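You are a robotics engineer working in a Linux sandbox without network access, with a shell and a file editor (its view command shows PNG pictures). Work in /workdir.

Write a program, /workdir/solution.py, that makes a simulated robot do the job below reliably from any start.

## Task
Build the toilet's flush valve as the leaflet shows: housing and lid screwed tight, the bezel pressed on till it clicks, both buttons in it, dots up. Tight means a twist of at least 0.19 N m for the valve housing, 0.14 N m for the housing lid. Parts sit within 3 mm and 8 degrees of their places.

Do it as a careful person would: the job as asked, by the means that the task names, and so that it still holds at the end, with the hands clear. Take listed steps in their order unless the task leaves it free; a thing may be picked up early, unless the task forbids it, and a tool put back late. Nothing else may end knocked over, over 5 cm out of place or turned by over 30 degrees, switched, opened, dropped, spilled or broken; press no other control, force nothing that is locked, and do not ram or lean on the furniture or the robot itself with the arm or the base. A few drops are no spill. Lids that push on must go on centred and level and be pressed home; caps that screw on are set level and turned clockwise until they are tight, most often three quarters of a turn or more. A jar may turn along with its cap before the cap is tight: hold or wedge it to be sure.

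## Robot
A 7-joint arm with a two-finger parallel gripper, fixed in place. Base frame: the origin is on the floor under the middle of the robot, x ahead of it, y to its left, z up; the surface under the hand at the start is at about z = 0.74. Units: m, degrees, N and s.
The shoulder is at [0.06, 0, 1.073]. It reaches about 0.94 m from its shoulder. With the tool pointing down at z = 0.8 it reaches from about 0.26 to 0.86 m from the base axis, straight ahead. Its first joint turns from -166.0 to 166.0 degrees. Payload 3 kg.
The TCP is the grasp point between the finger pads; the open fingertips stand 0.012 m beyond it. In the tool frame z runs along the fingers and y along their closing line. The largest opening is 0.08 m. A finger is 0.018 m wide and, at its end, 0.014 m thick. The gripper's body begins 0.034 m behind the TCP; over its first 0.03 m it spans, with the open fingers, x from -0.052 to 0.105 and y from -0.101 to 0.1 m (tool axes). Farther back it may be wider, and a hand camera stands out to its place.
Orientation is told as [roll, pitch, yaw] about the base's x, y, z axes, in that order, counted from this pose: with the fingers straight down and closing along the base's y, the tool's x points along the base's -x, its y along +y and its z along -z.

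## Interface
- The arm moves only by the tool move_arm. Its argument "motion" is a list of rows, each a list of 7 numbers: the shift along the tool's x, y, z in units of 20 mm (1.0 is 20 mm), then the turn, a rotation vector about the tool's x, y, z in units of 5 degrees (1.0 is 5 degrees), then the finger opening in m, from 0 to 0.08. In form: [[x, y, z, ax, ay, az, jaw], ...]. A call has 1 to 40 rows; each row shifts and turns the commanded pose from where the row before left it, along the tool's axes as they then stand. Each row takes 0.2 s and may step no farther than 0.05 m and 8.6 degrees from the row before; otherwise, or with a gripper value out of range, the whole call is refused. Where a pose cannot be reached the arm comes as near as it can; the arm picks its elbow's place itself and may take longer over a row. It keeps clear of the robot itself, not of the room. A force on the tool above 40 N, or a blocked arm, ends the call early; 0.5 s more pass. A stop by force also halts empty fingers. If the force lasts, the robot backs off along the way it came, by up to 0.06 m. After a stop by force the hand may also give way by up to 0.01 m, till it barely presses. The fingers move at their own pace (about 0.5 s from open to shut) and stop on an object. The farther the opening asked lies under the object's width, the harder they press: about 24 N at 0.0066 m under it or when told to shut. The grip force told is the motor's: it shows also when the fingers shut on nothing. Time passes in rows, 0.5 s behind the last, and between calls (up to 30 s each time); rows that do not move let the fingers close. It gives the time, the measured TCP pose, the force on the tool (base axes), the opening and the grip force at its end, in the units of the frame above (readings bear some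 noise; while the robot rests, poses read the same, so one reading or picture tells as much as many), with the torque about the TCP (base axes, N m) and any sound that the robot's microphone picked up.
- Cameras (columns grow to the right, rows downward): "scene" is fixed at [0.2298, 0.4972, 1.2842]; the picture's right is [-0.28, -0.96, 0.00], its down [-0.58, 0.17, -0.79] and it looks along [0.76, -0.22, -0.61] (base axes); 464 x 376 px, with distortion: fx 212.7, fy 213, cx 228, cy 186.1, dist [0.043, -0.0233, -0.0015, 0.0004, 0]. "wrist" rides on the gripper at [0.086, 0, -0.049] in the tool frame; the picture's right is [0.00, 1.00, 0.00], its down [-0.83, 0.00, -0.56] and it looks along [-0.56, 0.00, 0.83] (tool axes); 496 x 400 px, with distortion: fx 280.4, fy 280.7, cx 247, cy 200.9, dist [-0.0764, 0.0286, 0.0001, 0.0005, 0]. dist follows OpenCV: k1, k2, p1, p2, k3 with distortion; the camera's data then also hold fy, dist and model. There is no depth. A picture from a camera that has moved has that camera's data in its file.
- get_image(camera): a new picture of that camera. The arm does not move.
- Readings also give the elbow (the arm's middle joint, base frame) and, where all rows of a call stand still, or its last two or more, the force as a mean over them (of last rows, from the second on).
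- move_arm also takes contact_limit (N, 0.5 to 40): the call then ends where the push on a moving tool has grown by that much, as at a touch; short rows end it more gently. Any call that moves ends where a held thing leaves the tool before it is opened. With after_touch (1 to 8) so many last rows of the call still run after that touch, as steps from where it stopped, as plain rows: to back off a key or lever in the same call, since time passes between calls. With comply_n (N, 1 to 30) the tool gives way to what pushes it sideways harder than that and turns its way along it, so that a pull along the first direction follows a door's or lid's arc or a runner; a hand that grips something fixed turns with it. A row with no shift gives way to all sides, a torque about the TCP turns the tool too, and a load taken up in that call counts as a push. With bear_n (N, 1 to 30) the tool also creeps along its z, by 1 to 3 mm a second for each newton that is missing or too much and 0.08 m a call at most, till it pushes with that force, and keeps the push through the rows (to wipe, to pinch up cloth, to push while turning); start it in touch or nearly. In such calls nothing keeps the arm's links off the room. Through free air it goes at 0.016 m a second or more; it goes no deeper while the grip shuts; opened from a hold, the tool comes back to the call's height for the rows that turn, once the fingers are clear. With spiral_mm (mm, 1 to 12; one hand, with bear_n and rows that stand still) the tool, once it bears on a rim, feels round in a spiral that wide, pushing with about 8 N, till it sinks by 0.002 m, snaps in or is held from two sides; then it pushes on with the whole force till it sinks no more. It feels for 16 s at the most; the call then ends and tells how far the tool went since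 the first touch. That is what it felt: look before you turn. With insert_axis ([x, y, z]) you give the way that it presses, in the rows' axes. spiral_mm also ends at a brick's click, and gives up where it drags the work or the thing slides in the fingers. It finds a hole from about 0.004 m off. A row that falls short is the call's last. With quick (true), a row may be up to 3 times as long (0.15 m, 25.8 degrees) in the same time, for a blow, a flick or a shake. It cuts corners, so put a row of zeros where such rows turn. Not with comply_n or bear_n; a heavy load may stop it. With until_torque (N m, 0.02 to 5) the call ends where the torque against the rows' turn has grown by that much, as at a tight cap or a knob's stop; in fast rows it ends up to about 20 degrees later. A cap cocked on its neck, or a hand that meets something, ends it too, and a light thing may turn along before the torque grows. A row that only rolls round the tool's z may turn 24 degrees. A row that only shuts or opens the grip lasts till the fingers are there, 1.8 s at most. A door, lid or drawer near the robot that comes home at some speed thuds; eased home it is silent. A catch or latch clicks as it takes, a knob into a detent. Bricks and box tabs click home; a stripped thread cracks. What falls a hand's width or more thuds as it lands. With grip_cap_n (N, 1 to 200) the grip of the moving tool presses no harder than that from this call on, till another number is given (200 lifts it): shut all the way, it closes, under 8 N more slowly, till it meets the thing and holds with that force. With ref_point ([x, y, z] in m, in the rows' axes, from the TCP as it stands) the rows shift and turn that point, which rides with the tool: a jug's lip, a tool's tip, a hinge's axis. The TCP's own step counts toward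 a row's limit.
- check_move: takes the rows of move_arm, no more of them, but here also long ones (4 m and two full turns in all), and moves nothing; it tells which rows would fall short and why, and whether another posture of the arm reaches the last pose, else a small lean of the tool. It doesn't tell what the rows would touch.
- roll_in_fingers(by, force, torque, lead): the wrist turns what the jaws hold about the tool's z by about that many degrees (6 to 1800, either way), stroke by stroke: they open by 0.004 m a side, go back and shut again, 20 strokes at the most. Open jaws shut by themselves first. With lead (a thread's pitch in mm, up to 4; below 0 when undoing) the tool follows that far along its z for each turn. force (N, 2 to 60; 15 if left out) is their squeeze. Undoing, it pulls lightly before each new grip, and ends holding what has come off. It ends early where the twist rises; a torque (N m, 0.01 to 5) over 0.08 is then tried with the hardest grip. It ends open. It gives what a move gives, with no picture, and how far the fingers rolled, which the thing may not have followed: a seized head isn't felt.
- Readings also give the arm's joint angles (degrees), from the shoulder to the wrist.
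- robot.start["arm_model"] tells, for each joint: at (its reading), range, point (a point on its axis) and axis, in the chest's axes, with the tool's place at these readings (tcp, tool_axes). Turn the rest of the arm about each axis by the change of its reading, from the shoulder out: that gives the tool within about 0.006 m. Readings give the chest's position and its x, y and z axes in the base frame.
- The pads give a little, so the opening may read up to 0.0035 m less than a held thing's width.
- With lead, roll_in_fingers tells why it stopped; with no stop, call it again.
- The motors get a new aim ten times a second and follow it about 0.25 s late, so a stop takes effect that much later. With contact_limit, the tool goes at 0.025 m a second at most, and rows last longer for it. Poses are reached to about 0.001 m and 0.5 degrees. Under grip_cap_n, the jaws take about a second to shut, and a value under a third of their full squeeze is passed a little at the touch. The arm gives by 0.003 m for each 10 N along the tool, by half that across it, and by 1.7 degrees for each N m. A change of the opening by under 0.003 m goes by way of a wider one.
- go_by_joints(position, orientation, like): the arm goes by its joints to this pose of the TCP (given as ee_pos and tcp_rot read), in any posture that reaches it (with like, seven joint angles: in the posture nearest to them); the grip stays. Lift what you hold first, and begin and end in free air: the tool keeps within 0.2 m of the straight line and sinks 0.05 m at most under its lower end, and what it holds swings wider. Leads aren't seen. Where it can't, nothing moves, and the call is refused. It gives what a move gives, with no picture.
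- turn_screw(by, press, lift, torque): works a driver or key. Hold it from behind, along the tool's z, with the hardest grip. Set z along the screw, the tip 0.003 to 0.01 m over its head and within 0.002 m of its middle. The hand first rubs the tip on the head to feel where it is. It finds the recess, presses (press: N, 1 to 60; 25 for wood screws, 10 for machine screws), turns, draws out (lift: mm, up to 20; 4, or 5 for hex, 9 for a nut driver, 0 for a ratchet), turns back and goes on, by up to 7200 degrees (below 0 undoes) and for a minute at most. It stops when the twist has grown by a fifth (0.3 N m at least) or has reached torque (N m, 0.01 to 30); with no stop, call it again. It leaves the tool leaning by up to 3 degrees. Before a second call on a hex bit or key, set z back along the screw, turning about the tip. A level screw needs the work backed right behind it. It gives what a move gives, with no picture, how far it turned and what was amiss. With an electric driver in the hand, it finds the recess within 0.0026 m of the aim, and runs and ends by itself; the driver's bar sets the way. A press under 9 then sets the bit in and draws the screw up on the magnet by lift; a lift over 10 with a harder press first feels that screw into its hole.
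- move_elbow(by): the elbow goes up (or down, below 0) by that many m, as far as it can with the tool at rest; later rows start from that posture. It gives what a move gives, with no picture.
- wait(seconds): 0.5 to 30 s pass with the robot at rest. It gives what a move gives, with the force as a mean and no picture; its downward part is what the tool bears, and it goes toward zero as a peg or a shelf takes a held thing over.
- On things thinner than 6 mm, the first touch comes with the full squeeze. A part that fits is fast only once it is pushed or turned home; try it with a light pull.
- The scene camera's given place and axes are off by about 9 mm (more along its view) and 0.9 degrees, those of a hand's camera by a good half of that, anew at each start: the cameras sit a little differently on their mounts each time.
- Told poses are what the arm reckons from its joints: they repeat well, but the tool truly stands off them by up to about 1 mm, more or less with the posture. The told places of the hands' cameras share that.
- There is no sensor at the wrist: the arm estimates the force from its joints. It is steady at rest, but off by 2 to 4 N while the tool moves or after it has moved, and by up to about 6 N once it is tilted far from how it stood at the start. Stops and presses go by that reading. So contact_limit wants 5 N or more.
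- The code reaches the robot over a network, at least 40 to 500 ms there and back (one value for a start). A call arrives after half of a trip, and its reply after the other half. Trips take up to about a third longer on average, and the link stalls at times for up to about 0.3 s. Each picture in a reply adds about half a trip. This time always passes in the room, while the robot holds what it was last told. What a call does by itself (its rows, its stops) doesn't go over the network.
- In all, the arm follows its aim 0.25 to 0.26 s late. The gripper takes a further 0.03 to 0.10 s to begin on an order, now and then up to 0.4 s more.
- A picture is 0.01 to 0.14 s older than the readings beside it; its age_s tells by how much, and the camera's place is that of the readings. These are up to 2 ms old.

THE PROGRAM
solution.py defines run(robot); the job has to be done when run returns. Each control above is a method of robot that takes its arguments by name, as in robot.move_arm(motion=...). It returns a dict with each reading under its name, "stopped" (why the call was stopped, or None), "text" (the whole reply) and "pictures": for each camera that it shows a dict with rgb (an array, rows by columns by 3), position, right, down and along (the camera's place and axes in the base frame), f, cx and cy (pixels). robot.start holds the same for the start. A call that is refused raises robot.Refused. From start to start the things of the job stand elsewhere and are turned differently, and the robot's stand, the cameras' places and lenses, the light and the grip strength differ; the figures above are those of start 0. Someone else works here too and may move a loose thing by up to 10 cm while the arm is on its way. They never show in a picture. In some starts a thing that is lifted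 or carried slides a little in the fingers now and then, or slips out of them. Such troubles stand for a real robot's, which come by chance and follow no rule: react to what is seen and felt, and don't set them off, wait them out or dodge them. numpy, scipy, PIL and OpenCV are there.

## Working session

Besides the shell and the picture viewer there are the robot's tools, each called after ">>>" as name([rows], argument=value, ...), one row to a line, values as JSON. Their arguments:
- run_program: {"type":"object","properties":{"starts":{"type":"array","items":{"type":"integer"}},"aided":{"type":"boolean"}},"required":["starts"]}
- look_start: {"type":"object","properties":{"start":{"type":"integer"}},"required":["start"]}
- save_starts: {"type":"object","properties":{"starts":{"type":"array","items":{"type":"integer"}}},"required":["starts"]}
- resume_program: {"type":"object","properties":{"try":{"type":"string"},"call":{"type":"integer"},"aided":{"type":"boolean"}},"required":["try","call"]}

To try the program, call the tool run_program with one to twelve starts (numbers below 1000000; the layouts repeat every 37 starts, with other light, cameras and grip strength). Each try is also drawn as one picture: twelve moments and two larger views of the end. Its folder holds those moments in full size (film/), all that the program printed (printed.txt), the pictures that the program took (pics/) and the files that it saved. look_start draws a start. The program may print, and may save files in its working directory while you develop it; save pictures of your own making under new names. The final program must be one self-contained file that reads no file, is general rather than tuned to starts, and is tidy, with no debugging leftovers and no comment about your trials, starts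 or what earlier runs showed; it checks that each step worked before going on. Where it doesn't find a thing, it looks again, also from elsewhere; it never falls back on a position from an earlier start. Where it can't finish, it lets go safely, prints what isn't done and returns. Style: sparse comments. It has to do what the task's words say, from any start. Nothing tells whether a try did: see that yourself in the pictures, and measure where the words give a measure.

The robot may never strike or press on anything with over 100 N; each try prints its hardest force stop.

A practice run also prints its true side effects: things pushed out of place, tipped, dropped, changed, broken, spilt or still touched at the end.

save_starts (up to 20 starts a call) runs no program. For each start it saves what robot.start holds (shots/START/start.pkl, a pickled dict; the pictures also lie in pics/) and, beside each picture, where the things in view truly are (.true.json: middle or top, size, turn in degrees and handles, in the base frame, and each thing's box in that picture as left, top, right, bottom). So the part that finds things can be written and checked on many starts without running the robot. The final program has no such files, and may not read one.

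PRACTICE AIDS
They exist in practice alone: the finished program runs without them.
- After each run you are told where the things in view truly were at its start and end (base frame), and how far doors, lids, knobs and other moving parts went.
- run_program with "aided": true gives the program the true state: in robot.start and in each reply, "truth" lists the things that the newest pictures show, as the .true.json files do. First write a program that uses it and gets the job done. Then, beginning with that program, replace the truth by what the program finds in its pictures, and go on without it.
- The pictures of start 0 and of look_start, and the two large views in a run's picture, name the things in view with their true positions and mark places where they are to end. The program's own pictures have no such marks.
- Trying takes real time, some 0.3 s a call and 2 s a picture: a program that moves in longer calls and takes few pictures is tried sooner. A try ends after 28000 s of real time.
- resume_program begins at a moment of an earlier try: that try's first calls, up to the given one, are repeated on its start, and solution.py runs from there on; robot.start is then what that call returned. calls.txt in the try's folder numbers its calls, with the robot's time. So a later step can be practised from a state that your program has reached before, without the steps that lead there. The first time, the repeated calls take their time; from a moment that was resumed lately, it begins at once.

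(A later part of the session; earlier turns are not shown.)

```bash
cd /workdir; sed -n 561,1130p solution.py
```

```text
    "lid": [("dark", 34, 0, 15, 0.9), ("dark", 15, 17, 28, 1), ("dark", 2, 17, 28, 1), ("-dark", 8, 37, 44, 1)],
    "bezel": [("grey", 33, 0, 26, 1), ("dark", 30, 0, 20, 0.3), ("-dark", 33, 24, 27, 0.9), ("-grey", 33, 31, 37, 0.9)],
    "small": [("green", 26, 0, 3, 0.6), ("-green", 26, 6, 12, 1), ("grey", 26, 5, 8, 0.5)],
    "large": [("blue", 26, 2, 9, 0.25), ("-blue", 26, 11, 20, 1), ("grey", 26, 9, 12, 0.7)],
}
COLOUR = dict(washer="red", tube="grey", blue="blue", green="green", housing="grey", lid="dark", bezel="grey",
              small="grey", large="grey")
# Coloured points that tell a part's top from its foot.
MARKS = dict(small=("green", lifted(circle(1.5, 6), 26.2)),
             large=("blue", lifted(np.r_[circle(1.5, 3, (0, -5.5)), circle(1.5, 3, (0, 5.5))], 26.2)),
             housing=("white", lifted(circle(25.8, 24), 86)))
LEAFLET_WIDTH, LEAFLET_DEPTH, LEAFLET_HEIGHT, LEAFLET_LEAN = 420, 195, 265, 25


def ramp(value, low, high):
    return np.clip((value - low) / (high - low), 0, 1)


def colours(view, wood):
    """How much each pixel is of each colour, judged against the tones of the table's wood."""
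    light, warmth, green = np.moveaxis(view.tones - np.float32(wood), -1, 0)
    found = {"red": ramp(-green, 0.15, 0.3) * ramp(warmth, 0.2, 0.45),
             "blue": ramp(-warmth, 0.55, 0.95), "green": ramp(green, 0.1, 0.3),
             "wood": ramp(np.abs(warmth), 0.22, 0.14) * ramp(np.abs(green), 0.1, 0.05)}
    found["grey"] = ramp(-warmth, 0.08, 0.22) * ramp(-warmth, 0.95, 0.65) * (1 - found["green"])
    found["white"] = found["grey"] * ramp(light, -0.1, 0.2)
    found["dark"] = found["grey"] * ramp(-light, 0.3, 0.6)
    return found


def likeness(name, views, wood, grid, floor):
    """For each place of the grid, how much it looks like the part standing at that height."""
    rings, total, count = LOOKS[name] + [("wood", 0, RADIUS[name] + 5, RADIUS[name] + 15, 0.5)], 0, 0
    for view in views:
        painted, score, clear = colours(view, wood), 1, 1
        for colour, height, inner, outer, share in rings:
            uv = grid.pixels(view, floor + height)
            image = 1 - painted[colour[1:]] if colour[0] == "-" else painted[colour]
            seen = grid.ring_mean(sample(view.clear, uv), inner, outer)
            filled = grid.ring_mean(sample(image * view.clear, uv), inner, outer) / (seen + 0.01) / share
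            score, clear = score * np.minimum(filled, 0.9 + 0.1 * filled), np.minimum(clear, seen)
        weight = ramp(clear, 0.5, 0.9)
        total, count = total + weight * score, count + weight
    return total / (count + 0.2)


def nearest_views(views, place, count):
    ends = place + np.outer([0, 30], UP)
    showing = [view for view in views if sample(view.clear, view.project(ends)[None]).min() > 0]
    return sorted(showing, key=lambda view: np.linalg.norm(view.told_at - place))[:count]


def fit_standing(name, place, views, others=()):
    """The pose of a part that stands near the place, turned any way, and how well it fits."""
    pose, match = upright(place), 0.0
    if name not in BUTTONS:
        pose, match = fit([name], pose, views, (9, 9, 0, 0, 0, 0), others, (0, 1))
    if name in ORIENTED:
        tries = [fit([name], upright(pose[:3], spin), views, (2, 2, 0, 0, 0, 12), others, (0, 1, 5))
                 for spin in range(0, 360, 24)]
        pose, match = max(tries, key=second_of)
    return pose, match


def locate(name, views, wood, grid, floor, allowed):
    """The pose of the part if the views show it standing on the table, else None."""
    best, most = None, 0.16
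    for score, xy in grid.peaks(likeness(name, views, wood, grid, floor) * allowed, 3, 25):
        if 0.7 * score > most:
            place = np.r_[xy, floor]
            pose, match = fit_standing(name, place, nearest_views(views, place, 3))
            if score * match > most and match > 0.25:
                best, most = pose, score * match
    return best


def traces(name, views, wood, grid, floor, known, plate):
    """Middles of the patches of the part's colour that no known thing accounts for, the largest first."""
    total, count = 0, 0
    for view in views:
        free = view.clear * (1 - np.max([view.covered(points) for points in known], axis=0))
        own, pale = colours(view, wood)[COLOUR[name]] * free, view.covered(plate) * free > 0
        if pale.any():
            tones = view.tones[pale]
            own[pale] *= ramp(np.linalg.norm(tones - np.median(tones, axis=0), axis=1), 0.1, 0.25)
        uv = grid.pixels(view, floor + min(RADIUS[name], HEIGHT[name] / 2))
        total, count = total + sample(own, uv), count + sample(free, uv)
    share = blur(total / (count + 0.3), 3 / grid.step)
    _, _, stats, middles = cv2.connectedComponentsWithStats(np.uint8(share > 0.45))
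    areas = stats[:, cv2.CC_STAT_AREA] * grid.step ** 2
    return [np.r_[grid.xy[0, 0] + grid.step * middles[k], floor] for k in np.argsort(-areas)
            if 80 < areas[k] < 4 * RADIUS[name] * (HEIGHT[name] + RADIUS[name])]


def mark_evidence(name, pose, views, painted, others):
    """Above zero where the part's marks show at its top, below zero where they show at its foot."""
    colour, points = MARKS[name]
    evidence = 0.0
    for sign, end in ((1, points), (-1, points * (1, 1, -1) + HEIGHT[name] * UP)):
        spots = placed(end, pose)
        shown = np.array([in_sight(view, spots, [(name, pose), *others]) for view in views])
        seen = np.array([sample(paint[colour], view.project(spots)[None])[0] for view, paint in zip(views, painted)])
        evidence += sign * (seen[shown] - 0.25).sum() / (shown.sum() + 2)
    return evidence


def fit_fallen(name, places, views, wood, others):
    """How well, and in which pose, a part at rest near one of the places fits the views.

    Several places mean ground of several heights, on which the part may also lean.
    """
    painted, pivot = [colours(view, wood) for view in views], HEIGHT[name] / 2

    def rated(pose, slack, scan):
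        pose, match = fit([name], pose, views, slack, others, scan, pivot)
        return match + (0.2 * mark_evidence(name, pose, views, painted, others) if name in MARKS else 0), match, pose

    def best(tries, count):
        return sorted(tries, key=first_of, reverse=True)[:count]

    tries = best([rated(resting(name, place, yaw, tilt), (max(8, HEIGHT[name] / 3), 8, 0, 10, 0, 0), (0, 1, 3))
                  for place in places for tilt in (0, *TIPPED[name])
                  for yaw in range(0, 360, 20 if tilt % 180 or name in ORIENTED else 360)], 6)
    tries = best(tries + [rated(pose, (3, 3, 0, 4, 0, 0), (0, 1)) for _, _, pose in tries], 6)
    if len(places) > 1:
        leaning = tries + [(0, 0, resting(name, place + 6 * UP, yaw, tilt)) for place in places[:-1]
                           for yaw in range(0, 360, 45) for tilt in (15, 35) if name not in LONG]
        for slack, scan in (((4, 4, 9, 5, 16, 0), (0, 2, 4)), ((5, 5, 2, 12, 4, 0), (0, 1, 3))) * 2:
            leaning = best([rated(pose, slack, scan) for _, _, pose in leaning], 8)
        tries = best(tries + [found for found in leaning if found[0] > 1.15 * tries[0][0]], 1)
    _, match, pose = tries[0]
    return match, pose if is_tipped(pose) else upright(pose[:3], pose[3] + pose[5])


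def seen_as(colour, views, wood, grid, floor):
    """For each view, how much each place of the grid is of the colour, and whether it shows at all."""
    pixels = [grid.pixels(view, floor) for view in views]
    return (np.array([sample(colours(view, wood)[colour] * view.clear, uv) for view, uv in zip(views, pixels)]),
            np.array([sample(view.clear, uv) for view, uv in zip(views, pixels)]))


def locate_leaflet(views, wood, base):
    """The middle of the leaflet's lower edge and the way that it leans: (x, y, heading)."""
    grid = Grid(base, 640, 4.0)
    bare, shown = seen_as("wood", views, wood, grid, base[2])
    bare, shown = bare.max(0), shown.max(0)
    paper = seen_as("white", views, wood, grid, base[2])[0].max(0) * (1 - bare)
    offsets = 4.0 * np.dstack(np.mgrid[-66:67, -66:67][::-1])
    best = (0.9, None)
    for facing in np.arange(-80, 81, 2) + azimuth(base):
        back, aside = offsets @ towards(facing)[:2], np.abs(offsets @ towards(facing + 90)[:2]) - LEAFLET_WIDTH / 2
        face = (back > 0) & (back < 40) & (aside < 0)
        around = (back > -30) & (back < 40) & (aside < 40) & ~face
        score = cv2.filter2D(paper - bare, -1, np.float32(face / face.sum() - around / around.sum()))
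        value, xy = grid.peaks(score * grid.within(base, 420), 1, 1)[0]
        best = max(best, (value, np.r_[xy, facing]), key=first_of)
    return best[1]


class Arm:
    """Moves the tool, in the frame in which the hand camera's place is told."""

    def __init__(self, robot):
        self.robot = robot
        self.mount = np.zeros(6)
        self.offset = np.zeros(3)
        self.jaw = OPEN
        self.clicked, self.idle_twists = False, []
        self.note(robot.start)
        self.sync()
        self.camera = self.camera_on_tool()

    def camera_on_tool(self):
        """The hand camera's told place and axes; the usual ones stand in where only noise sets them apart."""
        at, axes = told_pose(self.reply["pictures"]["wrist"])
        at, axes = (at - self.pose[:3]) @ self.axes, self.axes.T @ axes
        return (CAMERA_AT if np.linalg.norm(at - CAMERA_AT) < 1.3 else at,
                CAMERA_AXES if np.abs(axes - CAMERA_AXES).max() < 0.008 else axes)

    def note(self, reply):
        self.reply = reply
        self.gap = 1000 * reply["finger_gap"]
        self.clicked |= bool(re.search("heard:.*(snap|click)", reply.get("text", "")))
        if self.jaw > 0:
            self.idle_twists.append(reply["torque"][2])
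        return reply

    def twist(self):
        """The torque about the vertical, less what it reads with the fingers open."""
        return self.reply["torque"][2] - np.median(self.idle_twists[-30:])

    def measured(self):
        return 1000 * np.array(self.reply["ee_pos"]) - self.offset

    def sync(self, position=None, axes=None):
        if position is None:
            position = self.measured()
            axes = Rotation.from_euler("xyz", self.reply["tcp_rot"], degrees=True).as_matrix() @ tool_axes(0, 0)
        rough = azimuth(position) - self.reply["joint angles"][6]
        yaw = rough + wrap(heading(axes[:, 1]) - 90 - rough)
        tilt = np.degrees(np.arctan2(-axes[:, 2] @ towards(yaw), -axes[2, 2]))
        self.pose, self.axes = np.r_[position, yaw, tilt], axes

    def rows(self, poses, speed):
        rows, pose, axes = [], self.pose, self.axes
        for goal in poses:
            span = goal - pose
            count = int(max(np.linalg.norm(span[:3]) / (0.2 * speed), np.hypot(*span[3:]) / 8) + 1)
            for k in range(1, count + 1):
                new = tool_axes(*(pose + span * k / count)[3:])
                spin = np.degrees(Rotation.from_matrix(axes.T @ new).as_rotvec())
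                parts = int(np.linalg.norm(spin) / 8.5 + 1)
                row = np.r_[span[:3] @ axes / 20 / count / parts, spin / 5 / parts, self.jaw / 1000]
                rows += [row.tolist()] * parts
                axes = new
            pose = goal
        return rows

    def move(self, *poses, speed=200, **options):
        """Goes through the poses; tells whether it got to the last one."""
        poses = [np.array(pose, float) for pose in poses]
        rows = self.rows(poses, speed)
        for first in range(0, len(rows), 40):
            reply = self.note(self.robot.move_arm(motion=rows[first:first + 40], **options))
            if reply["stopped"] or "out of reach" in reply["text"]:
                self.sync()
                if reply["stopped"] or first + 40 < len(rows):
                    return False
                return np.linalg.norm(self.pose - poses[-1]) < 3
        self.pose, self.axes = poses[-1], tool_axes(*poses[-1][3:])
        return True

    def raise_elbow(self):
        if arm_points(self.pose)[2][2] > 1000 * self.reply["elbow"][2] + 15:
            self.note(self.robot.move_elbow(by=0.3))

    def is_blocked(self):
        return "force" in (self.reply["stopped"] or "")

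    def is_twisted(self):
        joints = self.reply["joint angles"]
        return abs(joints[0] - azimuth(self.pose)) > 80 or abs(joints[4]) > 115 or "at its end" in self.reply["text"]

    def untwist(self):
        """Rises well over everything and returns to the posture of the start."""
        facing = float(azimuth(self.pose))
        home = polar(500, facing) + 430 * UP
        self.move(np.r_[self.pose[:2], max(self.pose[2], TABLE + 280), self.pose[3:]])
        self.move(np.r_[home, self.pose[3:]])
        if self.pose[2] > TABLE + 360:
            with suppress(self.robot.Refused):
                self.note(self.robot.go_by_joints(position=(home / 1000).tolist(), orientation=[0, 0, facing],
                                                  like=[facing, *self.robot.start["joint angles"][1:]]))
                self.sync()

    def stay(self, rows=1, **options):
        return self.note(self.robot.move_arm(motion=[[0.0] * 6 + [self.jaw / 1000]] * rows, **options))

    def grip(self, opening, cap=200):
        self.jaw = float(min(opening, OPEN))
        self.stay(3 if cap == 200 else 7, grip_cap_n=cap)

    def look(self):
        self.stay()
        view = View(self.robot.get_image(camera="wrist")["pictures"]["wrist"], self.camera, self.mount, self.gap)
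        self.offset += self.measured() - view.tcp
        self.sync(view.tcp, view.tool)
        return view


def viewpoint(target, distance, yaw, tilt):
    """The tool pose from which the camera has the target in its middle."""
    return np.r_[target - tool_axes(yaw, tilt) @ (CAMERA_AT + distance * CAMERA_AXES[:, 2]), yaw, tilt]


# Extra room under a long part, which may slide a good way down in the fingers.
SAG = 12


def held_pose(hold, tool):
    """Where a part is that sits in the fingers as hold says, when the tool is at that pose."""
    return np.r_[tool[:3] + tool_axes(*tool[3:]) @ hold[:3], tool[3], tool[4] + hold[4], hold[5]]


def hold_of(part, tool):
    """How a part sits in the fingers; its pose must be told from the tool's yaw."""
    return np.r_[(part[:3] - tool[:3]) @ tool_axes(*tool[3:]), 0, part[4] - tool[4], part[5]]


def tool_for(hold, place, yaw):
    """The tool pose that stands the held part upright at the place."""
    return np.r_[place - tool_axes(yaw, -hold[4]) @ hold[:3], yaw, -hold[4]]


def hand_depth(tilt):
    """How far over a surface the TCP has to stay for the hand to clear it."""
    corners = np.array([(-9, 12, 2.5), (9, 12, 2.5), (-52, -45, 3.5), (77, -34, 3.5), (97, -50, 3.5), (106, -60, 3.5)])
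    return (corners @ (-np.sin(np.radians(tilt)), np.cos(np.radians(tilt)), 1)).max()


def tool_to_rest(name, hold, place, yaw, tilt):
    """The tool pose that has the held part as low over the place as it and the hand allow."""
    part = held_pose(hold, np.r_[0, 0, 0, yaw, tilt])
    return np.r_[place - np.r_[middle_of(name, part)[:2], min(bottom_of(name, part), -hand_depth(tilt))], yaw, tilt]


def release_tilt(name, hold, aim):
    """A cost, and the tool's tilt at which to let a held part go so that it comes to rest tilted by aim."""
    exact, leeway, rated = wrap(aim - hold[4]), 25 if aim else STEADY[name], [(np.inf, -hold[4])]
    for tilt in np.arange(exact % 3 - 60, 72, 3):
        drop = max(0, hand_depth(tilt) + bottom_of(name, held_pose(hold, np.r_[0, 0, 0, 0, tilt])))
        if abs(tilt - exact) < leeway and drop < 7:
            rated.append((10 * abs(tilt - exact) / leeway + drop + abs(tilt) / 20, tilt))
    return min(rated)


def raised(pose, by):
    return pose + by * np.eye(len(pose))[2]


def yaws(place, wanted=None):
    """The tool's yaws that the wrist allows at a place: a spread, or those that equal the wanted one."""
    low, high = azimuth(place) + YAW_RANGE
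    if wanted is None:
        return list(azimuth(place) + np.arange(-100, 195, 5))
    return [yaw for yaw in [low + (wanted - low) % 360] if yaw < high]


def arm_points(tool):
    """Flange, wrist and raised elbow, and the wrist's axis, which points to the arm's left."""
    way = tool_axes(*tool[3:])[:, 2]
    flange = tool[:3] - WRIST_BACK * way
    inward = back = unit(SHOULDER - flange)
    for _ in range(3):
        aside = unit(back - (back @ way) * way)
        aside *= np.sign(aside @ inward)
        wrist = flange + WRIST_ASIDE * aside
        span, out = np.linalg.norm(wrist - SHOULDER), unit(wrist - SHOULDER)
        ahead = min((UPPER_ARM ** 2 - FOREARM ** 2 + span ** 2) / (2 * span), UPPER_ARM)
        rise, up = np.sqrt(max(UPPER_ARM ** 2 - ahead ** 2, 0)), unit(UP - out[2] * out)
        back = unit((ahead - span + ELBOW_CRANK * rise) * out + (rise + ELBOW_CRANK * (span - ahead)) * up)
    return flange, wrist, SHOULDER + ahead * out + rise * up, np.cross(way, aside)


def spare_reach(tool):
    """How far the arm is from its full stretch; below zero also where the wrist would end or flip over."""
    (_, wrist, elbow, left), axes = arm_points(tool), tool_axes(*tool[3:])
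    span, rough = np.linalg.norm(wrist - SHOULDER), tool[3] - azimuth(tool)
    roll = rough + wrap(heading(left @ axes) - 90 - rough)
    bend = axes[:, 2] @ np.cross(unit(elbow - wrist), towards(azimuth(wrist) + 90))
    if not YAW_RANGE[0] - 4 < roll < YAW_RANGE[1] + 4:
        return -1.0
    spare = min(UPPER_ARM + FOREARM - 3 - span, span - 215)
    if abs(tool[4]) > 16 and bend < 0.3:
        return min(spare, 1.0 if abs(tool[4]) < 34 and bend > 0 else -1.0)
    return spare


def clearance(tool, gap, points, floor, load=None):
    """The least distance from hand, arm and a held (name, hold) to the points, and from the arm to the table."""
    axes = tool_axes(*tool[3:])
    local = (points - tool[:3]) @ axes
    local[:, 1] = np.abs(local[:, 1])
    boxes = [((-20, 0, -160), (20, 102, -34)), ((-28, 0, -160), (28, 55, -60)), ((-52, 0, -88), (0, 17, -43)),
             ((0, 0, -100), (106, 15, -34)), ((-10, gap / 2, -9), (10, gap / 2 + 17, 12)),
             ((-11, gap / 2, -36), (11, gap / 2 + 32, -9))]
    distances = [np.linalg.norm(local - np.clip(local, *box), axis=1).min() for box in boxes]
    flange, wrist, elbow, left = arm_points(tool)
    for start, end, radius in ((tool[:3] - 135 * axes[:, 2], flange - 45 * axes[:, 2], 58), (flange, wrist, 60),
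                               (wrist, elbow, 70), (wrist + 85 * left, 0.6 * wrist + 0.4 * elbow + 50 * left, 62)):
        share = np.clip((points - start) @ (end - start) / np.sum((end - start) ** 2), 0, 1)
        distances += [np.linalg.norm(points - start - np.outer(share, end - start), axis=1).min() - radius,
                      min(start[2], end[2]) - radius - floor]
    if load:
        distances.append(distance_to(load[0], held_pose(load[1], tool), points, SAG * (load[0] in LONG)))
    return min(distances)


def lowest(tool, load=None):
    """The height of the lowest point of the hand and a held (name, hold)."""
    return min(tool[2] - hand_depth(tool[4]), bottom_of(load[0], held_pose(load[1], tool)) if load else np.inf)


def poses_along(corners):
    for start, end in zip(corners, corners[1:]):
        steps = int(max(np.linalg.norm(end[:3] - start[:3]) / 15, np.abs(end[3:] - start[3:]).max() / 7)) + 1
        yield from np.linspace(start, end, steps + 1)[1:]


def routes(start, goal, floor):
    """Ways from one tool pose to another, the low and short ones first."""
    def at(pose, z):
        return np.r_[pose[:2], z, pose[3:]]

    way, top = goal[:2] - start[:2], max(start[2], goal[2])
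    for low in np.arange(start[2], goal[2] - 30, 30):
        for before in (80, 120, 160):
            foot = np.r_[goal[:2] - before * unit(way), low, goal[3:]]
            if np.linalg.norm(way) > before:
                yield [at(start, low), foot, at(foot, goal[2]), goal]
    for z in np.arange(top, max(top + 1, floor + 330), 30):
        first, last = at(start, z), at(goal, z)
        hub = np.r_[polar(540, azimuth(first + last - SHOULDER[[0, 1, 2, 0, 0]]))[:2], z]
        yield [first, last, goal]
        yield [first, np.r_[hub, start[3:]], np.r_[hub, goal[3:]], last, goal]


def shortened(path, passable):
    """The corners after the first that the path cannot do without."""
    if len(path) < 2:
        return []
    k = next(k for k in range(len(path) - 1, 0, -1) if k == 1 or passable([path[0], path[k]]))
    return [path[k]] + shortened(path[k:], passable)


def detour(start, goal, passable):
    """A route found by growing trees of random steps from both of its ends, or None."""
    chance, trees = np.random.default_rng(0), ([[start]], [[goal]])
    for k in range(400):
        grown, other = trees[k % 2], trees[1 - k % 2]
        path = grown[chance.integers(len(grown))]
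        step = path[-1] + chance.normal(size=5) * (60, 60, 45, 30, 12)
        if -35 < step[4] < 55 and passable([path[-1], step]):
            grown.append(path + [step])
            nearest = min(other, key=lambda branch: np.linalg.norm((branch[-1] - step) * (1, 1, 1, 2, 4)))
            if passable([step, nearest[-1]]):
                route = grown[-1] + nearest[::-1]
                return shortened(route[::-1] if k % 2 else route, passable)
    return None


# Heights of each part's foot over the table: where it meets the valve, where it is let go, where it ends.
HEIGHTS = dict(washer=(85, 41, 30), tube=(85, 38, 38), blue=(126, 66, 43), green=(126, 76, 73),
               housing=(126, 26, 20), lid=(126, 106.8, 100), bezel=(134, 121, 121), small=(155, 139, 139),
               large=(165, 139, 139))
ORDER = list(HEIGHTS)


class Bench:
    """Knows where things are, looks for them and moves the arm among them."""

    def __init__(self, robot):
        self.robot, self.arm = robot, Arm(robot)
        self.floor, self.wood, self.base, self.leaflet = TABLE, None, None, None
        self.table, self.bare = None, None
        self.loose, self.built, self.load = {}, {}, None
        self.sureness, self.doubts = {}, []

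    def seat(self, name):
        bezel = self.built.get("bezel") if name in BUTTONS else None
        place, spin = (self.base[:3], self.base[5] - 90) if bezel is None else (bezel[:3], bezel[5])
        if name in BUTTONS:
            place = place + BUTTONS[name][0] * towards(spin)
        return upright(np.r_[place[:2], self.floor + HEIGHTS[name][2]], spin)

    def on_valve(self, pose):
        return np.linalg.norm(pose[:2] - self.base[:2]) < 28

    def around(self, *but):
        return [("base", self.base)] + [entry for entry in self.built.items() if entry[0] not in but]

    def overview(self, middle):
        near = [viewpoint(polar(500, middle + aside), 380, middle + 2 * aside, 20) for aside in (38, 0, -38)]
        far = [viewpoint(polar(750, middle + aside), 380, middle + aside, 12) for aside in (-30, 0, 30)]
        beyond = [viewpoint(polar(770, middle + aside), 380, middle + aside + 180, 25) for aside in (30, 0, -30)]
        return near + far + beyond

    def outskirts(self, middle):
        arcs = ((430, 0, (-75, -50, -20, 20, 50, 75)), (660, 90, (60, 35, 12, -12, -35, -60)))
        return [viewpoint(polar(radius, middle + aside), 370, middle + aside + yaw, 22)
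                for radius, yaw, asides in arcs for aside in asides]

    def tour(self, poses):
        views = []
        for pose in poses:
            if self.leaflet is None:
                self.arm.move(pose)
            elif not self.travel(pose):
                continue
            views.append(self.arm.look())
        return views

    def base_in(self, views):
        score, xy = max((found for view in views for found in base_candidates(view)), key=first_of)
        return np.r_[xy, self.floor] if score > 0.28 else None

    def survey(self):
        arm, pictures = self.arm, self.robot.start["pictures"]
        base = self.base_in([View(pictures["scene"]), View(pictures["wrist"], arm.camera, gap=arm.gap)])
        arm.look()
        arm.move(np.r_[arm.pose[:2], max(arm.pose[2], TABLE + 290), arm.pose[3:]])
        middle = azimuth(arm.pose if base is None else base)
        views = self.tour(self.overview(middle))
        base = self.base_in(views)
        if base is None:
            views += self.tour(self.outskirts(middle))
            base = self.base_in(views)
        if base is None:
            raise Trouble("the base plate is not to be seen")
        arm.move(viewpoint(base, 380, azimuth(base) + 175, 20))
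        close = self.tour([viewpoint(base + 15 * UP, distance, azimuth(base) + yaw, tilt)
                           for distance, yaw, tilt in ((280, 175, 10), (240, 90, 15), (220, 0, 0), (240, -90, 15))])
        views += close
        self.floor = base[2] = calibrate(views, base) or TABLE
        self.wood = np.median(np.concatenate([view.tones[wood_mask(view) > 0] for view in views]), axis=0)
        self.base, match = fit(["base"], upright(base), close, (14, 14, 0, 0, 0, 0), search=(0, 1))
        if match < 0.3:
            raise Trouble("the base plate is not seen clearly")
        self.base = max((fit(["base", "plate"], upright(self.base[:3], spin), close, (1, 1, 0, 0, 0, 6), search=(5,))
                         for spin in azimuth(base) + np.arange(-84, 90, 12)), key=second_of)[0]
        self.leaflet = locate_leaflet(views, self.wood, base)
        if self.leaflet is None:
            self.leaflet = np.r_[(base + 170 * towards(self.base[5]))[:2], self.base[5]]
        self.table = Grid(polar(550, azimuth(base)), 700, 2.0)
        self.bare = seen_as("wood", views, self.wood, self.table, self.floor)[0].max(0)
        self.notice(LOOKS, views, self.table)

    def in_field(self, xy):
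        """Which places are in reach and not under the leaflet."""
        back, aside = np.moveaxis((xy - self.leaflet[:2]) @ turn("z", self.leaflet[2])[:2, :2], -1, 0)
        radius = np.linalg.norm(xy - SHOULDER[:2], axis=-1)
        return ((back < 0) | (np.abs(aside) > LEAFLET_WIDTH / 2)) & (radius > 210) & (radius < 950)

    def standing(self):
        return [name for name, pose in self.loose.items() if not is_tipped(pose) and pose[2] < self.floor + 3]

    def notice(self, names, views, grid):
        """Notes where the views show the named parts standing, and returns those that they show."""
        field, found = self.in_field(grid.xy) & ~grid.within(self.base, 70), {}
        for name in names:
            allowed = field & grid.within(self.loose[name], 130) if name in self.loose else field
            pose = locate(name, views, self.wood, grid, self.floor, allowed)
            if pose is not None:
                found[name] = pose
        for name in [name for name in found if name in self.loose]:
            others = [pose for other, pose in {**self.loose, **found}.items() if other != name]
            moved, *apart = (np.linalg.norm(pose[:2] - found[name][:2]) for pose in [self.loose[name]] + others)
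            if moved > 8 and min(apart, default=np.inf) < 30:
                del found[name]
        self.loose.update(found)
        return found

    def leads(self, name, views, grid):
        """Places at which the views show something like the part; the washer's red tells it even on other things."""
        known = self.clouds() + [placed(lug.skin(), self.base) for lug in SHAPES["plate"][1:]]
        known = self.clouds(*SHAPES) if name == "washer" else known
        places = traces(name, views, self.wood, grid, self.floor, known, placed(SKIN["plate"], self.base))
        return [place for place in places
                if self.in_field(place[:2]) and self.bare[self.table.within(place, 110)].mean() > 0.3]

    def levels(self, name, place):
        """The place at each of the heights on which a part there may lie or lean, the lowest first."""
        if place[2] > self.floor + 1:
            return [np.r_[place[:2], self.seat(name)[2]], place]
        reach, (x, y, _) = max(RADIUS[name], HEIGHT[name] / 2) + 5, (place - self.base[:3]) @ part_axes(self.base)
        tops = [PLATE] * int(max(abs(x), abs(y)) < 65 + reach)
        if name == "washer":
            tops += [HEIGHTS[name][2]] * int(np.hypot(x, y) < 55)
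            tops += [HEIGHT[other] for other, pose in self.loose.items()
                     if np.linalg.norm(pose[:2] - place[:2]) < RADIUS[other] + reach]
        return [place] + [place + top * UP for top in tops]

    def make_out(self, name, place, views):
        """How well, and in which pose, the part fits what the views show at the place."""
        if len(views) < 2:
            return 0.0, None
        for view in views:
            discount(view, ["base", "plate"], self.base, self.built.items())
        others = self.around() + list(self.loose.items())
        return fit_fallen(name, self.levels(name, place), views, self.wood, others)
```

```bash
cd /workdir; sed -n 1131,1480p solution.py
```

```text
    def study(self, name, place, earlier=()):
        """Looks at a place from all sides; if the part is there, notes how it lies."""
        self.loose.pop(name, None)
        first, views = azimuth(place) - 90, []
        for yaw in sorted(first + np.arange(0, 360, 90), reverse=bool(self.arm.pose[3] > first + 135)):
            for distance, tilt in ((240, -5), (290, 0), (330, 15)):
                if self.travel(viewpoint(place + 15 * UP, distance, yaw, tilt)):
                    views.append(self.arm.look())
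                    break
        views += nearest_views(earlier, place, max(0, 3 - len(views)))
        leads = self.leads(name, views, Grid(place, 120, 1.0)) if views and place[2] < self.floor + 1 else []
        leads = [lead for lead in leads if np.linalg.norm(lead - place) < 70][:1]
        match, pose = max((self.make_out(name, spot, views) for spot in leads + [place]), key=first_of)
        if match > (0.15 if leads else 0.24):
            self.loose[name], self.sureness[name] = pose, match
        elif leads and match > 0.08:
            self.doubts.append((match, pose))
        return name in self.loose

    def inspect(self, name):
        """Looks at the valve from two sides; returns the part's pose if it is on it, else None."""
        seat, views = self.seat(name), []
        first = np.clip(self.arm.pose[3], *(azimuth(seat) + YAW_RANGE))
        for yaw in (first, first + (100 if first < azimuth(seat) + 45 else -100)):
            views += self.tour([np.r_[seat[:2], self.over(name), yaw, 0]])
        others, oriented = self.around(name), name in ORIENTED
        for height in np.arange(seat[2], self.floor + HEIGHTS[name][0] + 5, 20):
            pose, match = fit([name], np.r_[seat[:2], height, seat[3:]], views, (1.5, 1.5, 12, 0, 0, 8 * oriented),
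                              others, (2, 5)[:1 + oriented])
            if name in BUTTONS:
                dots = mark_evidence(name, pose, views, [colours(view, self.wood) for view in views], others)
                match = match + 0.1 if dots > 0.1 else 0
            if match > 0.29:
                return pose
        return None

    def shows_on_valve(self, name):
        """Notes a part that is due and has come to sit on the valve by itself."""
        pose = self.inspect(name) if set(self.built) == set(ORDER[:ORDER.index(name)]) else None
        if pose is not None:
            self.loose[name] = pose
        return pose is not None

    def over(self, name):
        """A height at which the hand is clear of the valve with that part on it."""
        return self.floor + max(HEIGHTS[name][0], HEIGHTS[name][2] + HEIGHT[name]) + 35

    def search(self, name, near):
        """Looks for a part: about where it was, on the valve, over the table, then farther out."""
        self.loose.pop(name, None)
        self.doubts.clear()
        spot = polar(np.clip(np.linalg.norm(near[:2] - SHOULDER[:2]), 420, 760), azimuth(near))
        close = [viewpoint(spot, 380, azimuth(spot) + yaw, 22) for yaw in (0, 90, 180)]
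        for poses in (close, self.overview(azimuth(self.base)), self.outskirts(azimuth(self.base))):
            views = self.tour(poses)
            if not views:
                continue
            self.notice(self.standing(), views, self.table)
            places = self.leads(name, views, self.table)[:4]
            if name in self.notice([name], views, self.table):
                seen = self.loose.pop(name)[:3]
                places = [seen] + [place for place in places if np.linalg.norm(place - seen) > 20]
            rated = [self.make_out(name, place, nearest_views(views, place, 3)) for place in places]
            for match, pose in sorted(rated, key=first_of, reverse=True):
                if match > (0 if name == "washer" else 0.12):
                    place = np.r_[middle_of(name, pose)[:2], self.floor]
                    if self.on_valve(place) and self.shows_on_valve(name) or self.study(name, place, views):
                        return
            if poses is close and self.shows_on_valve(name):
                return
        if name in BUTTONS and "bezel" in self.built and self.study(name, placed(34 * UP, self.built["bezel"])):
            return
        if not self.doubts:
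            raise Lost(f"the {TITLE[name]} is not to be found")
        self.sureness[name], self.loose[name] = max(self.doubts, key=first_of)

    def clouds(self, *but):
        """Points on the leaflet, the valve and the parts, thing by thing."""
        aside, up = np.mgrid[-1:1:36j, 0:LEAFLET_HEIGHT:22j].reshape(2, -1)
        face = np.c_[up * np.tan(np.radians(LEAFLET_LEAN)) - 5, aside * (LEAFLET_WIDTH / 2 + 5), up]
        prop = np.c_[LEAFLET_DEPTH - face[:, 0] / 2, face[:, 1:]][::2]
        things = {"base": self.base, **self.loose, **self.built}
        return ([placed(np.r_[face, prop], upright(np.r_[self.leaflet[:2], self.floor], self.leaflet[2]))]
                + [placed(SKIN[name], pose) for name, pose in things.items() if name not in but])

    def plate_points(self):
        """Points a little under the surface of the plate and its lugs, so that the fingers may come close."""
        return placed(np.r_[lifted(np.mgrid[-65:66:6.5, -65:66:6.5].reshape(2, -1).T, PLATE - 4.5),
                            lifted(np.mgrid[-12:13:6, -85:86:6.8].reshape(2, -1).T, 3)], self.base)

    def obstacles(self, *but):
        return np.concatenate([self.plate_points()] + self.clouds(*but))

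    def way_to(self, goal):
        """A route that keeps clear of each thing known, or at least as clear as its ends are; else None."""
        arm, groups = self.arm, {}

        def room(pose, points):
            return clearance(pose, arm.gap, points, self.floor, self.load)

        def passable(corners):
            return all(spare_reach(pose) > reach and lowest(pose, self.load) > level
                       and all(room(pose, points) > margin for margin, points in groups.items())
                       for pose in poses_along(corners))

        if room(goal, self.obstacles()) <= 0 or spare_reach(goal) <= 0:
            return None
        for points in [self.plate_points()] + self.clouds():
            margin = min(15, room(arm.pose, points) - 1, room(goal, points) - 1)
            groups[margin] = np.r_[groups.get(margin, points[:0]), points]
        reach = min(0, spare_reach(arm.pose) - 1)
        level = min(self.floor + 10, lowest(arm.pose, self.load) - 1, lowest(goal, self.load) - 1)
        plain = (route for route in routes(arm.pose, goal, self.floor) if passable([arm.pose] + route))
        return next(plain, None) or detour(arm.pose, goal, passable)

    def travel(self, goal):
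        """Moves to a pose; tells whether the tool got there."""
        for _ in range(2):
            if self.arm.is_twisted():
                self.arm.untwist()
            route = self.way_to(goal)
            if route and self.arm.move(*route, speed=150 if self.load else 220):
                self.arm.raise_elbow()
                return True
            if route and self.arm.is_blocked():
                self.arm.move(raised(self.arm.pose, 80), speed=60)
            elif not self.arm.is_twisted():
                break
        return False


# How far over its foot each standing part is gripped, and how wide it is there.
GRIP_HEIGHT = dict(washer=14.5, tube=73, blue=29, green=19, housing=80, lid=14.5, bezel=31, small=29, large=29)
WIDTH = dict(washer=43, tube=21, blue=43, green=39, housing=56, lid=59, bezel=54, small=37, large=42.2)
HOVER, SHOVE = 65, 70

# A square grasp has the pads flat on the part, so that it can be turned and fitted; any other only moves it.
# rest is how the part is to lie once put down: yaw from the tool's, tilt and spin.
Grasp = namedtuple("Grasp", "cost tool jaw square rest")


class Handler(Bench):
    """Picks parts up, carries them, and stands them on the table."""

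    def __init__(self, robot):
        super().__init__(robot)
        self.grasp, self.fallen, self.failed = None, {}, []

    def fitting_yaws(self, name, hold):
        """The yaws at which the hand has room to fit a part that it holds so, the best first."""
        seat, points, rated = self.seat(name), self.obstacles(name, "base", *self.built), []
        for yaw in yaws(seat, seat[5] - hold[5] if name in ORIENTED else None):
            tool = tool_for(hold, np.r_[seat[:2], self.floor + HEIGHTS[name][1]], yaw)
            room = clearance(tool, WIDTH[name] + 16, points, self.floor)
            if room > 5 and spare_reach(tool) > 0:
                rated.append((abs(yaw - self.arm.pose[3]) / 10 - min(room, 30), yaw))
        return [yaw for _, yaw in sorted(rated)]

    def ground(self, name):
        """The height of what a loose part rests on, or of the bezel's rim if it sits within that."""
        part, rim = self.loose[name], self.floor + HEIGHTS["small"][0] - 1.5
        return max(bottom_of(name, part), rim if name in BUTTONS and self.on_valve(part) else 0)

    def at_least(self, name, point, yaw, tilt):
        """The tool pose at a point of a loose part, or as little over it as the ground allows."""
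        z = max(point[2], self.ground(name) + hand_depth(abs(tilt)), self.floor + hand_depth(tilt))
        return np.r_[point[:2], z, yaw, tilt]

    def standing_grasps(self, name, any_way):
        part = self.loose[name]
        waist = placed(np.r_[BUTTONS[name][1] if name in BUTTONS else 0, 0, GRIP_HEIGHT[name]], part)
        options = [(abs(yaw - azimuth(part) - 30) / 25, yaw) for yaw in yaws(part)]
        if name in BUTTONS:
            options = [(0, yaw) for half in (0, 180) for yaw in yaws(part, part[5] + half)]
        tilts = (0, -15, -25, -32, -40, 15, 25, 30, 35, 40, 45, 50) if any_way else (0,)
        for (cost, yaw), tilt in product(options, tilts):
            for short in (0, 5) if tilt > 25 and name != "washer" else (0,):
                tool = self.at_least(name, waist - short * towards(azimuth(part)), yaw, tilt)
                yield Grasp(cost + abs(tilt) / 5 + short, tool, WIDTH[name] + 16, True, (0, 0, part[5] - yaw))

    def righting_grasps(self, name):
        """Grasps that stand a lying part up, or lay down one that is on its head."""
        part = self.loose[name]
        height = TIPPED[name].get(abs(nearest_rest(name, part)), GRIP_HEIGHT[name])
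        waist = placed(np.r_[BUTTONS[name][1] if name in BUTTONS else 0, 0, height], part)
        options = [yaw for half in (0, 180) for yaw in yaws(part, part[3] + half)]
        inverted = nearest_rest(name, part) == 180
        for yaw in yaws(part)[::4] if inverted and name not in BUTTONS else options:
            for tilt, aim in product((-32, -25, -15, 0, 15, 25, 35, 45, 52), (90, -90) if inverted else (0,)):
                tool = self.at_least(name, waist, yaw, tilt)
                hold = hold_of(told_from(yaw, name, part), tool)
                cost = release_tilt(name, hold, aim)[0] + abs(tilt) / 20
                if cost < np.inf:
                    yield Grasp(cost, tool, WIDTH[name] + 16, True, (0, aim, hold[5]))

    def rough_grasps(self, name):
        part = self.loose[name]
        skin, shifts = placed(SKIN[name], part), (0, 30, -20) if name in LONG else (0,)
        for shift, askew in product(shifts, range(0, 360, 10)) if name in BUTTONS or is_tipped(part) else ():
            waist, quarter = placed((HEIGHT[name] / 2 + shift) * UP, part), 90 * round(askew / 90)
            for yaw in yaws(part, part[3] + part[5] - askew):
                along, across, _ = np.abs((skin - waist) @ turn("z", yaw)).T
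                jaw = 2 * across[along < 16].max() + 14
                least = 12 + 40 * is_tipped(part) + abs(askew - quarter) / 2.5 + abs(shift / 10)
                for tilt, lift in product((0, -15, -25, -33, -40, 15, 30, 45) if jaw < OPEN + 4 else (), (0, 6, 12)):
                    tool, cost = raised(self.at_least(name, waist, yaw, tilt), lift), least + abs(tilt / 5) + lift
                    if tool[2] - 12 < waist[2] + 2:
                        yield Grasp(cost, tool, min(jaw, OPEN), False, (quarter, nearest_rest(name, part), 0))

    def beside(self, name, ignoring=None):
        """The obstacles to a grasp of the part; the fingers may come nearer to what it rests on."""
        points = self.obstacles(name, ignoring)
        points[points[:, 2] < self.ground(name) + 3, 2] -= 5
        return points

    def can_fit(self, name, tool):
        hold = hold_of(told_from(tool[3], name, self.loose[name]), tool)
        return all(self.fitting_yaws(name, np.r_[hold[:5], hold[5] + off]) for off in (-3, 3))

    def best_grasp(self, name, any_way, ignoring=None, rough=True):
        """With any_way, the handiest grasp of all; without, the handiest with which the part can be fitted."""
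        part, points, best = self.loose[name], self.beside(name, ignoring), None
        grasps = list(self.rough_grasps(name)) if any_way and rough else []
        if not is_tipped(part):
            grasps += self.standing_grasps(name, any_way)
        elif any_way:
            grasps += self.righting_grasps(name)
        for grasp in sorted(grasps, key=lambda grasp: grasp.cost):
            tool, limit = grasp.tool, best.cost if best else np.inf
            reach = min(spare_reach(tool), spare_reach(raised(tool, HOVER)))
            cost = grasp.cost + max(0, 12 - reach) + 25 * sum(np.abs(tool - other).max() < 12 for other in self.failed)
            if reach < (0 if any_way else 6) or cost >= limit:
                continue
            room = min(clearance(raised(tool, by), grasp.jaw, points, self.floor) for by in (0, HOVER / 2, HOVER))
            cost += max(0, 20 - room)
            if cost < limit and (room > 3 if any_way else room > 5 and self.can_fit(name, tool)):
                best = grasp._replace(cost=cost)
        return best

    def grasp_when_due(self, name):
        """The grasp for taking a part to the valve, once the parts before it are fitted."""
        built, self.built = self.built, {other: self.seat(other) for other in ORDER[:ORDER.index(name)]}
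        grasp, self.built = self.best_grasp(name, False), built
        return grasp

    def see_again(self, name):
        """Takes a picture from over a part and notes where it and its neighbours are; tells if it shows."""
        view, before, standing = self.arm.look(), self.loose[name], self.standing()
        if name in self.notice(standing, [view], Grid(before, 130, 2.0)):
            return True
        slack = (3, 3, 0, 2 * is_tipped(before), 0, 0)
        self.loose[name], match = fit([name], before, [view], slack, self.around(), pivot=HEIGHT[name] / 2)
        if name not in standing:
            return match > 0.1
        grid = Grid(before, 60, 2.0)
        looks = likeness(name, [view], self.wood, grid, self.floor)[grid.within(before, 6)].max()
        return match > 0.3 or match * looks > 0.06

    def pick(self, name, any_way=False):
        """Lifts a part; returns False if it has no grasp of the kind asked for."""
        arm = self.arm
        for _ in range(6):
            if name not in self.loose:
                self.search(name, self.base)
            grasp, before = self.best_grasp(name, any_way), self.loose[name]
            if grasp is None:
                return False
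            arm.grip(grasp.jaw)
            if not self.travel(raised(grasp.tool, HOVER)):
                self.failed.append(grasp.tool)
                continue
            if not self.see_again(name):
                self.failed.append(grasp.tool)
                self.search(name, before)
                continue
            now = self.loose[name]
            turned = wrap(now[3] + now[5] - before[3] - before[5]) * (name in BUTTONS or is_tipped(now))
            tool = grasp.tool + np.r_[middle_of(name, now) - middle_of(name, before), turned, 0]
            room = clearance(tool, arm.gap, self.beside(name), self.floor)
            if np.abs(tool - grasp.tool).max() > 10 or room < 2 or not (any_way or self.can_fit(name, tool)):
                continue
            arm.move(raised(tool, HOVER - 10))
            self.failed.append(grasp.tool)
            if arm.move(tool, contact_limit=12) and self.close_on(name, grasp):
                free = self.floor + HEIGHTS[name][0] + 10 - bottom_of(name, now) if self.on_valve(now) else 0
                self.carry(raised(arm.pose, max(free, 18 + SAG * (name in LONG))), speed=60)
                self.failed.pop()
                return True
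            arm.grip(grasp.jaw)
            arm.move(raised(arm.pose, HOVER))
            if self.on_valve(now) and not is_tipped(now):
                continue
            if not self.study(name, np.r_[middle_of(name, now)[:2], self.floor]):
                self.search(name, now)
        raise Trouble(f"the {TITLE[name]} could not be gripped")

    def close_on(self, name, grasp):
        arm, square, spin = self.arm, grasp.square, 4 * (name in ORIENTED and not is_tipped(self.loose[name]))
        seen = told_from(arm.pose[3], name, self.loose[name])
        if square:
            part, scan = seen, (0, 1, 5)[:2 + (spin > 0)]
            seen, match = fit([name], part, [arm.look()], (4, 4, 0, 0, 0, spin), search=scan)
            if match > 0.15:
                arm.move(arm.pose + np.r_[seen[:3] - part[:3], 0, 0], contact_limit=12)
            elif not is_tipped(part):
                return False
        arm.grip(0)
        if not (WIDTH[name] - 6 < arm.gap < WIDTH[name] + 2 if square else arm.gap > 3):
            return False
        view = arm.look()
        seen = told_from(arm.pose[3], name, seen)
        if square:
            seen = max((fit([name], seen, [view], (2, 2, 0.5, 0, 0, spin), search=scan) for scan in ((), (0, 1))),
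                       key=second_of)[0]
        self.load, self.grasp = (name, hold_of(seen, arm.pose)), grasp._replace(jaw=arm.gap)
        del self.loose[name]
        return True

    def check_hold(self):
        """Raises if the fingers have shut on nothing, or on the valve instead of the part."""
        arm, name = self.arm, self.load[0]
        if "left the tool" in (arm.reply["stopped"] or ""):
            arm.stay(3)
        astride = self.on_valve(arm.pose) and lowest(arm.pose) < self.floor + HEIGHTS[name][0]
        if arm.gap < (self.grasp.jaw - 6 if astride else 3):
            self.load, self.fallen[name] = None, arm.pose
            raise Trouble(f"the {TITLE[name]} slipped out")

    def carry(self, *poses, **options):
        self.arm.move(*poses, **options)
        self.check_hold()

    def bring(self, goal):
        arrived = self.travel(goal)
        self.check_hold()
        return arrived

    def look_at_hold(self):
        """Takes a picture and notes how the held part now sits in the fingers."""
        view = self.arm.look()
        self.check_hold()
        name, hold = self.load
        expected, spin = held_pose(hold, self.arm.pose), 6 * (name == "bezel")
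        pivot = (self.arm.pose[:3] - expected[:3]) @ part_axes(expected)[:, 2]

        def slid(down, scan):
            return fit([name], raised(expected, -down), [view], (3, 1, 4, 0, 8, spin), (), scan, pivot)

        seen, match = fit([name], expected, [view], (0.3, 0.3, 0.1, 0, 0.1, spin), pivot=pivot)
```

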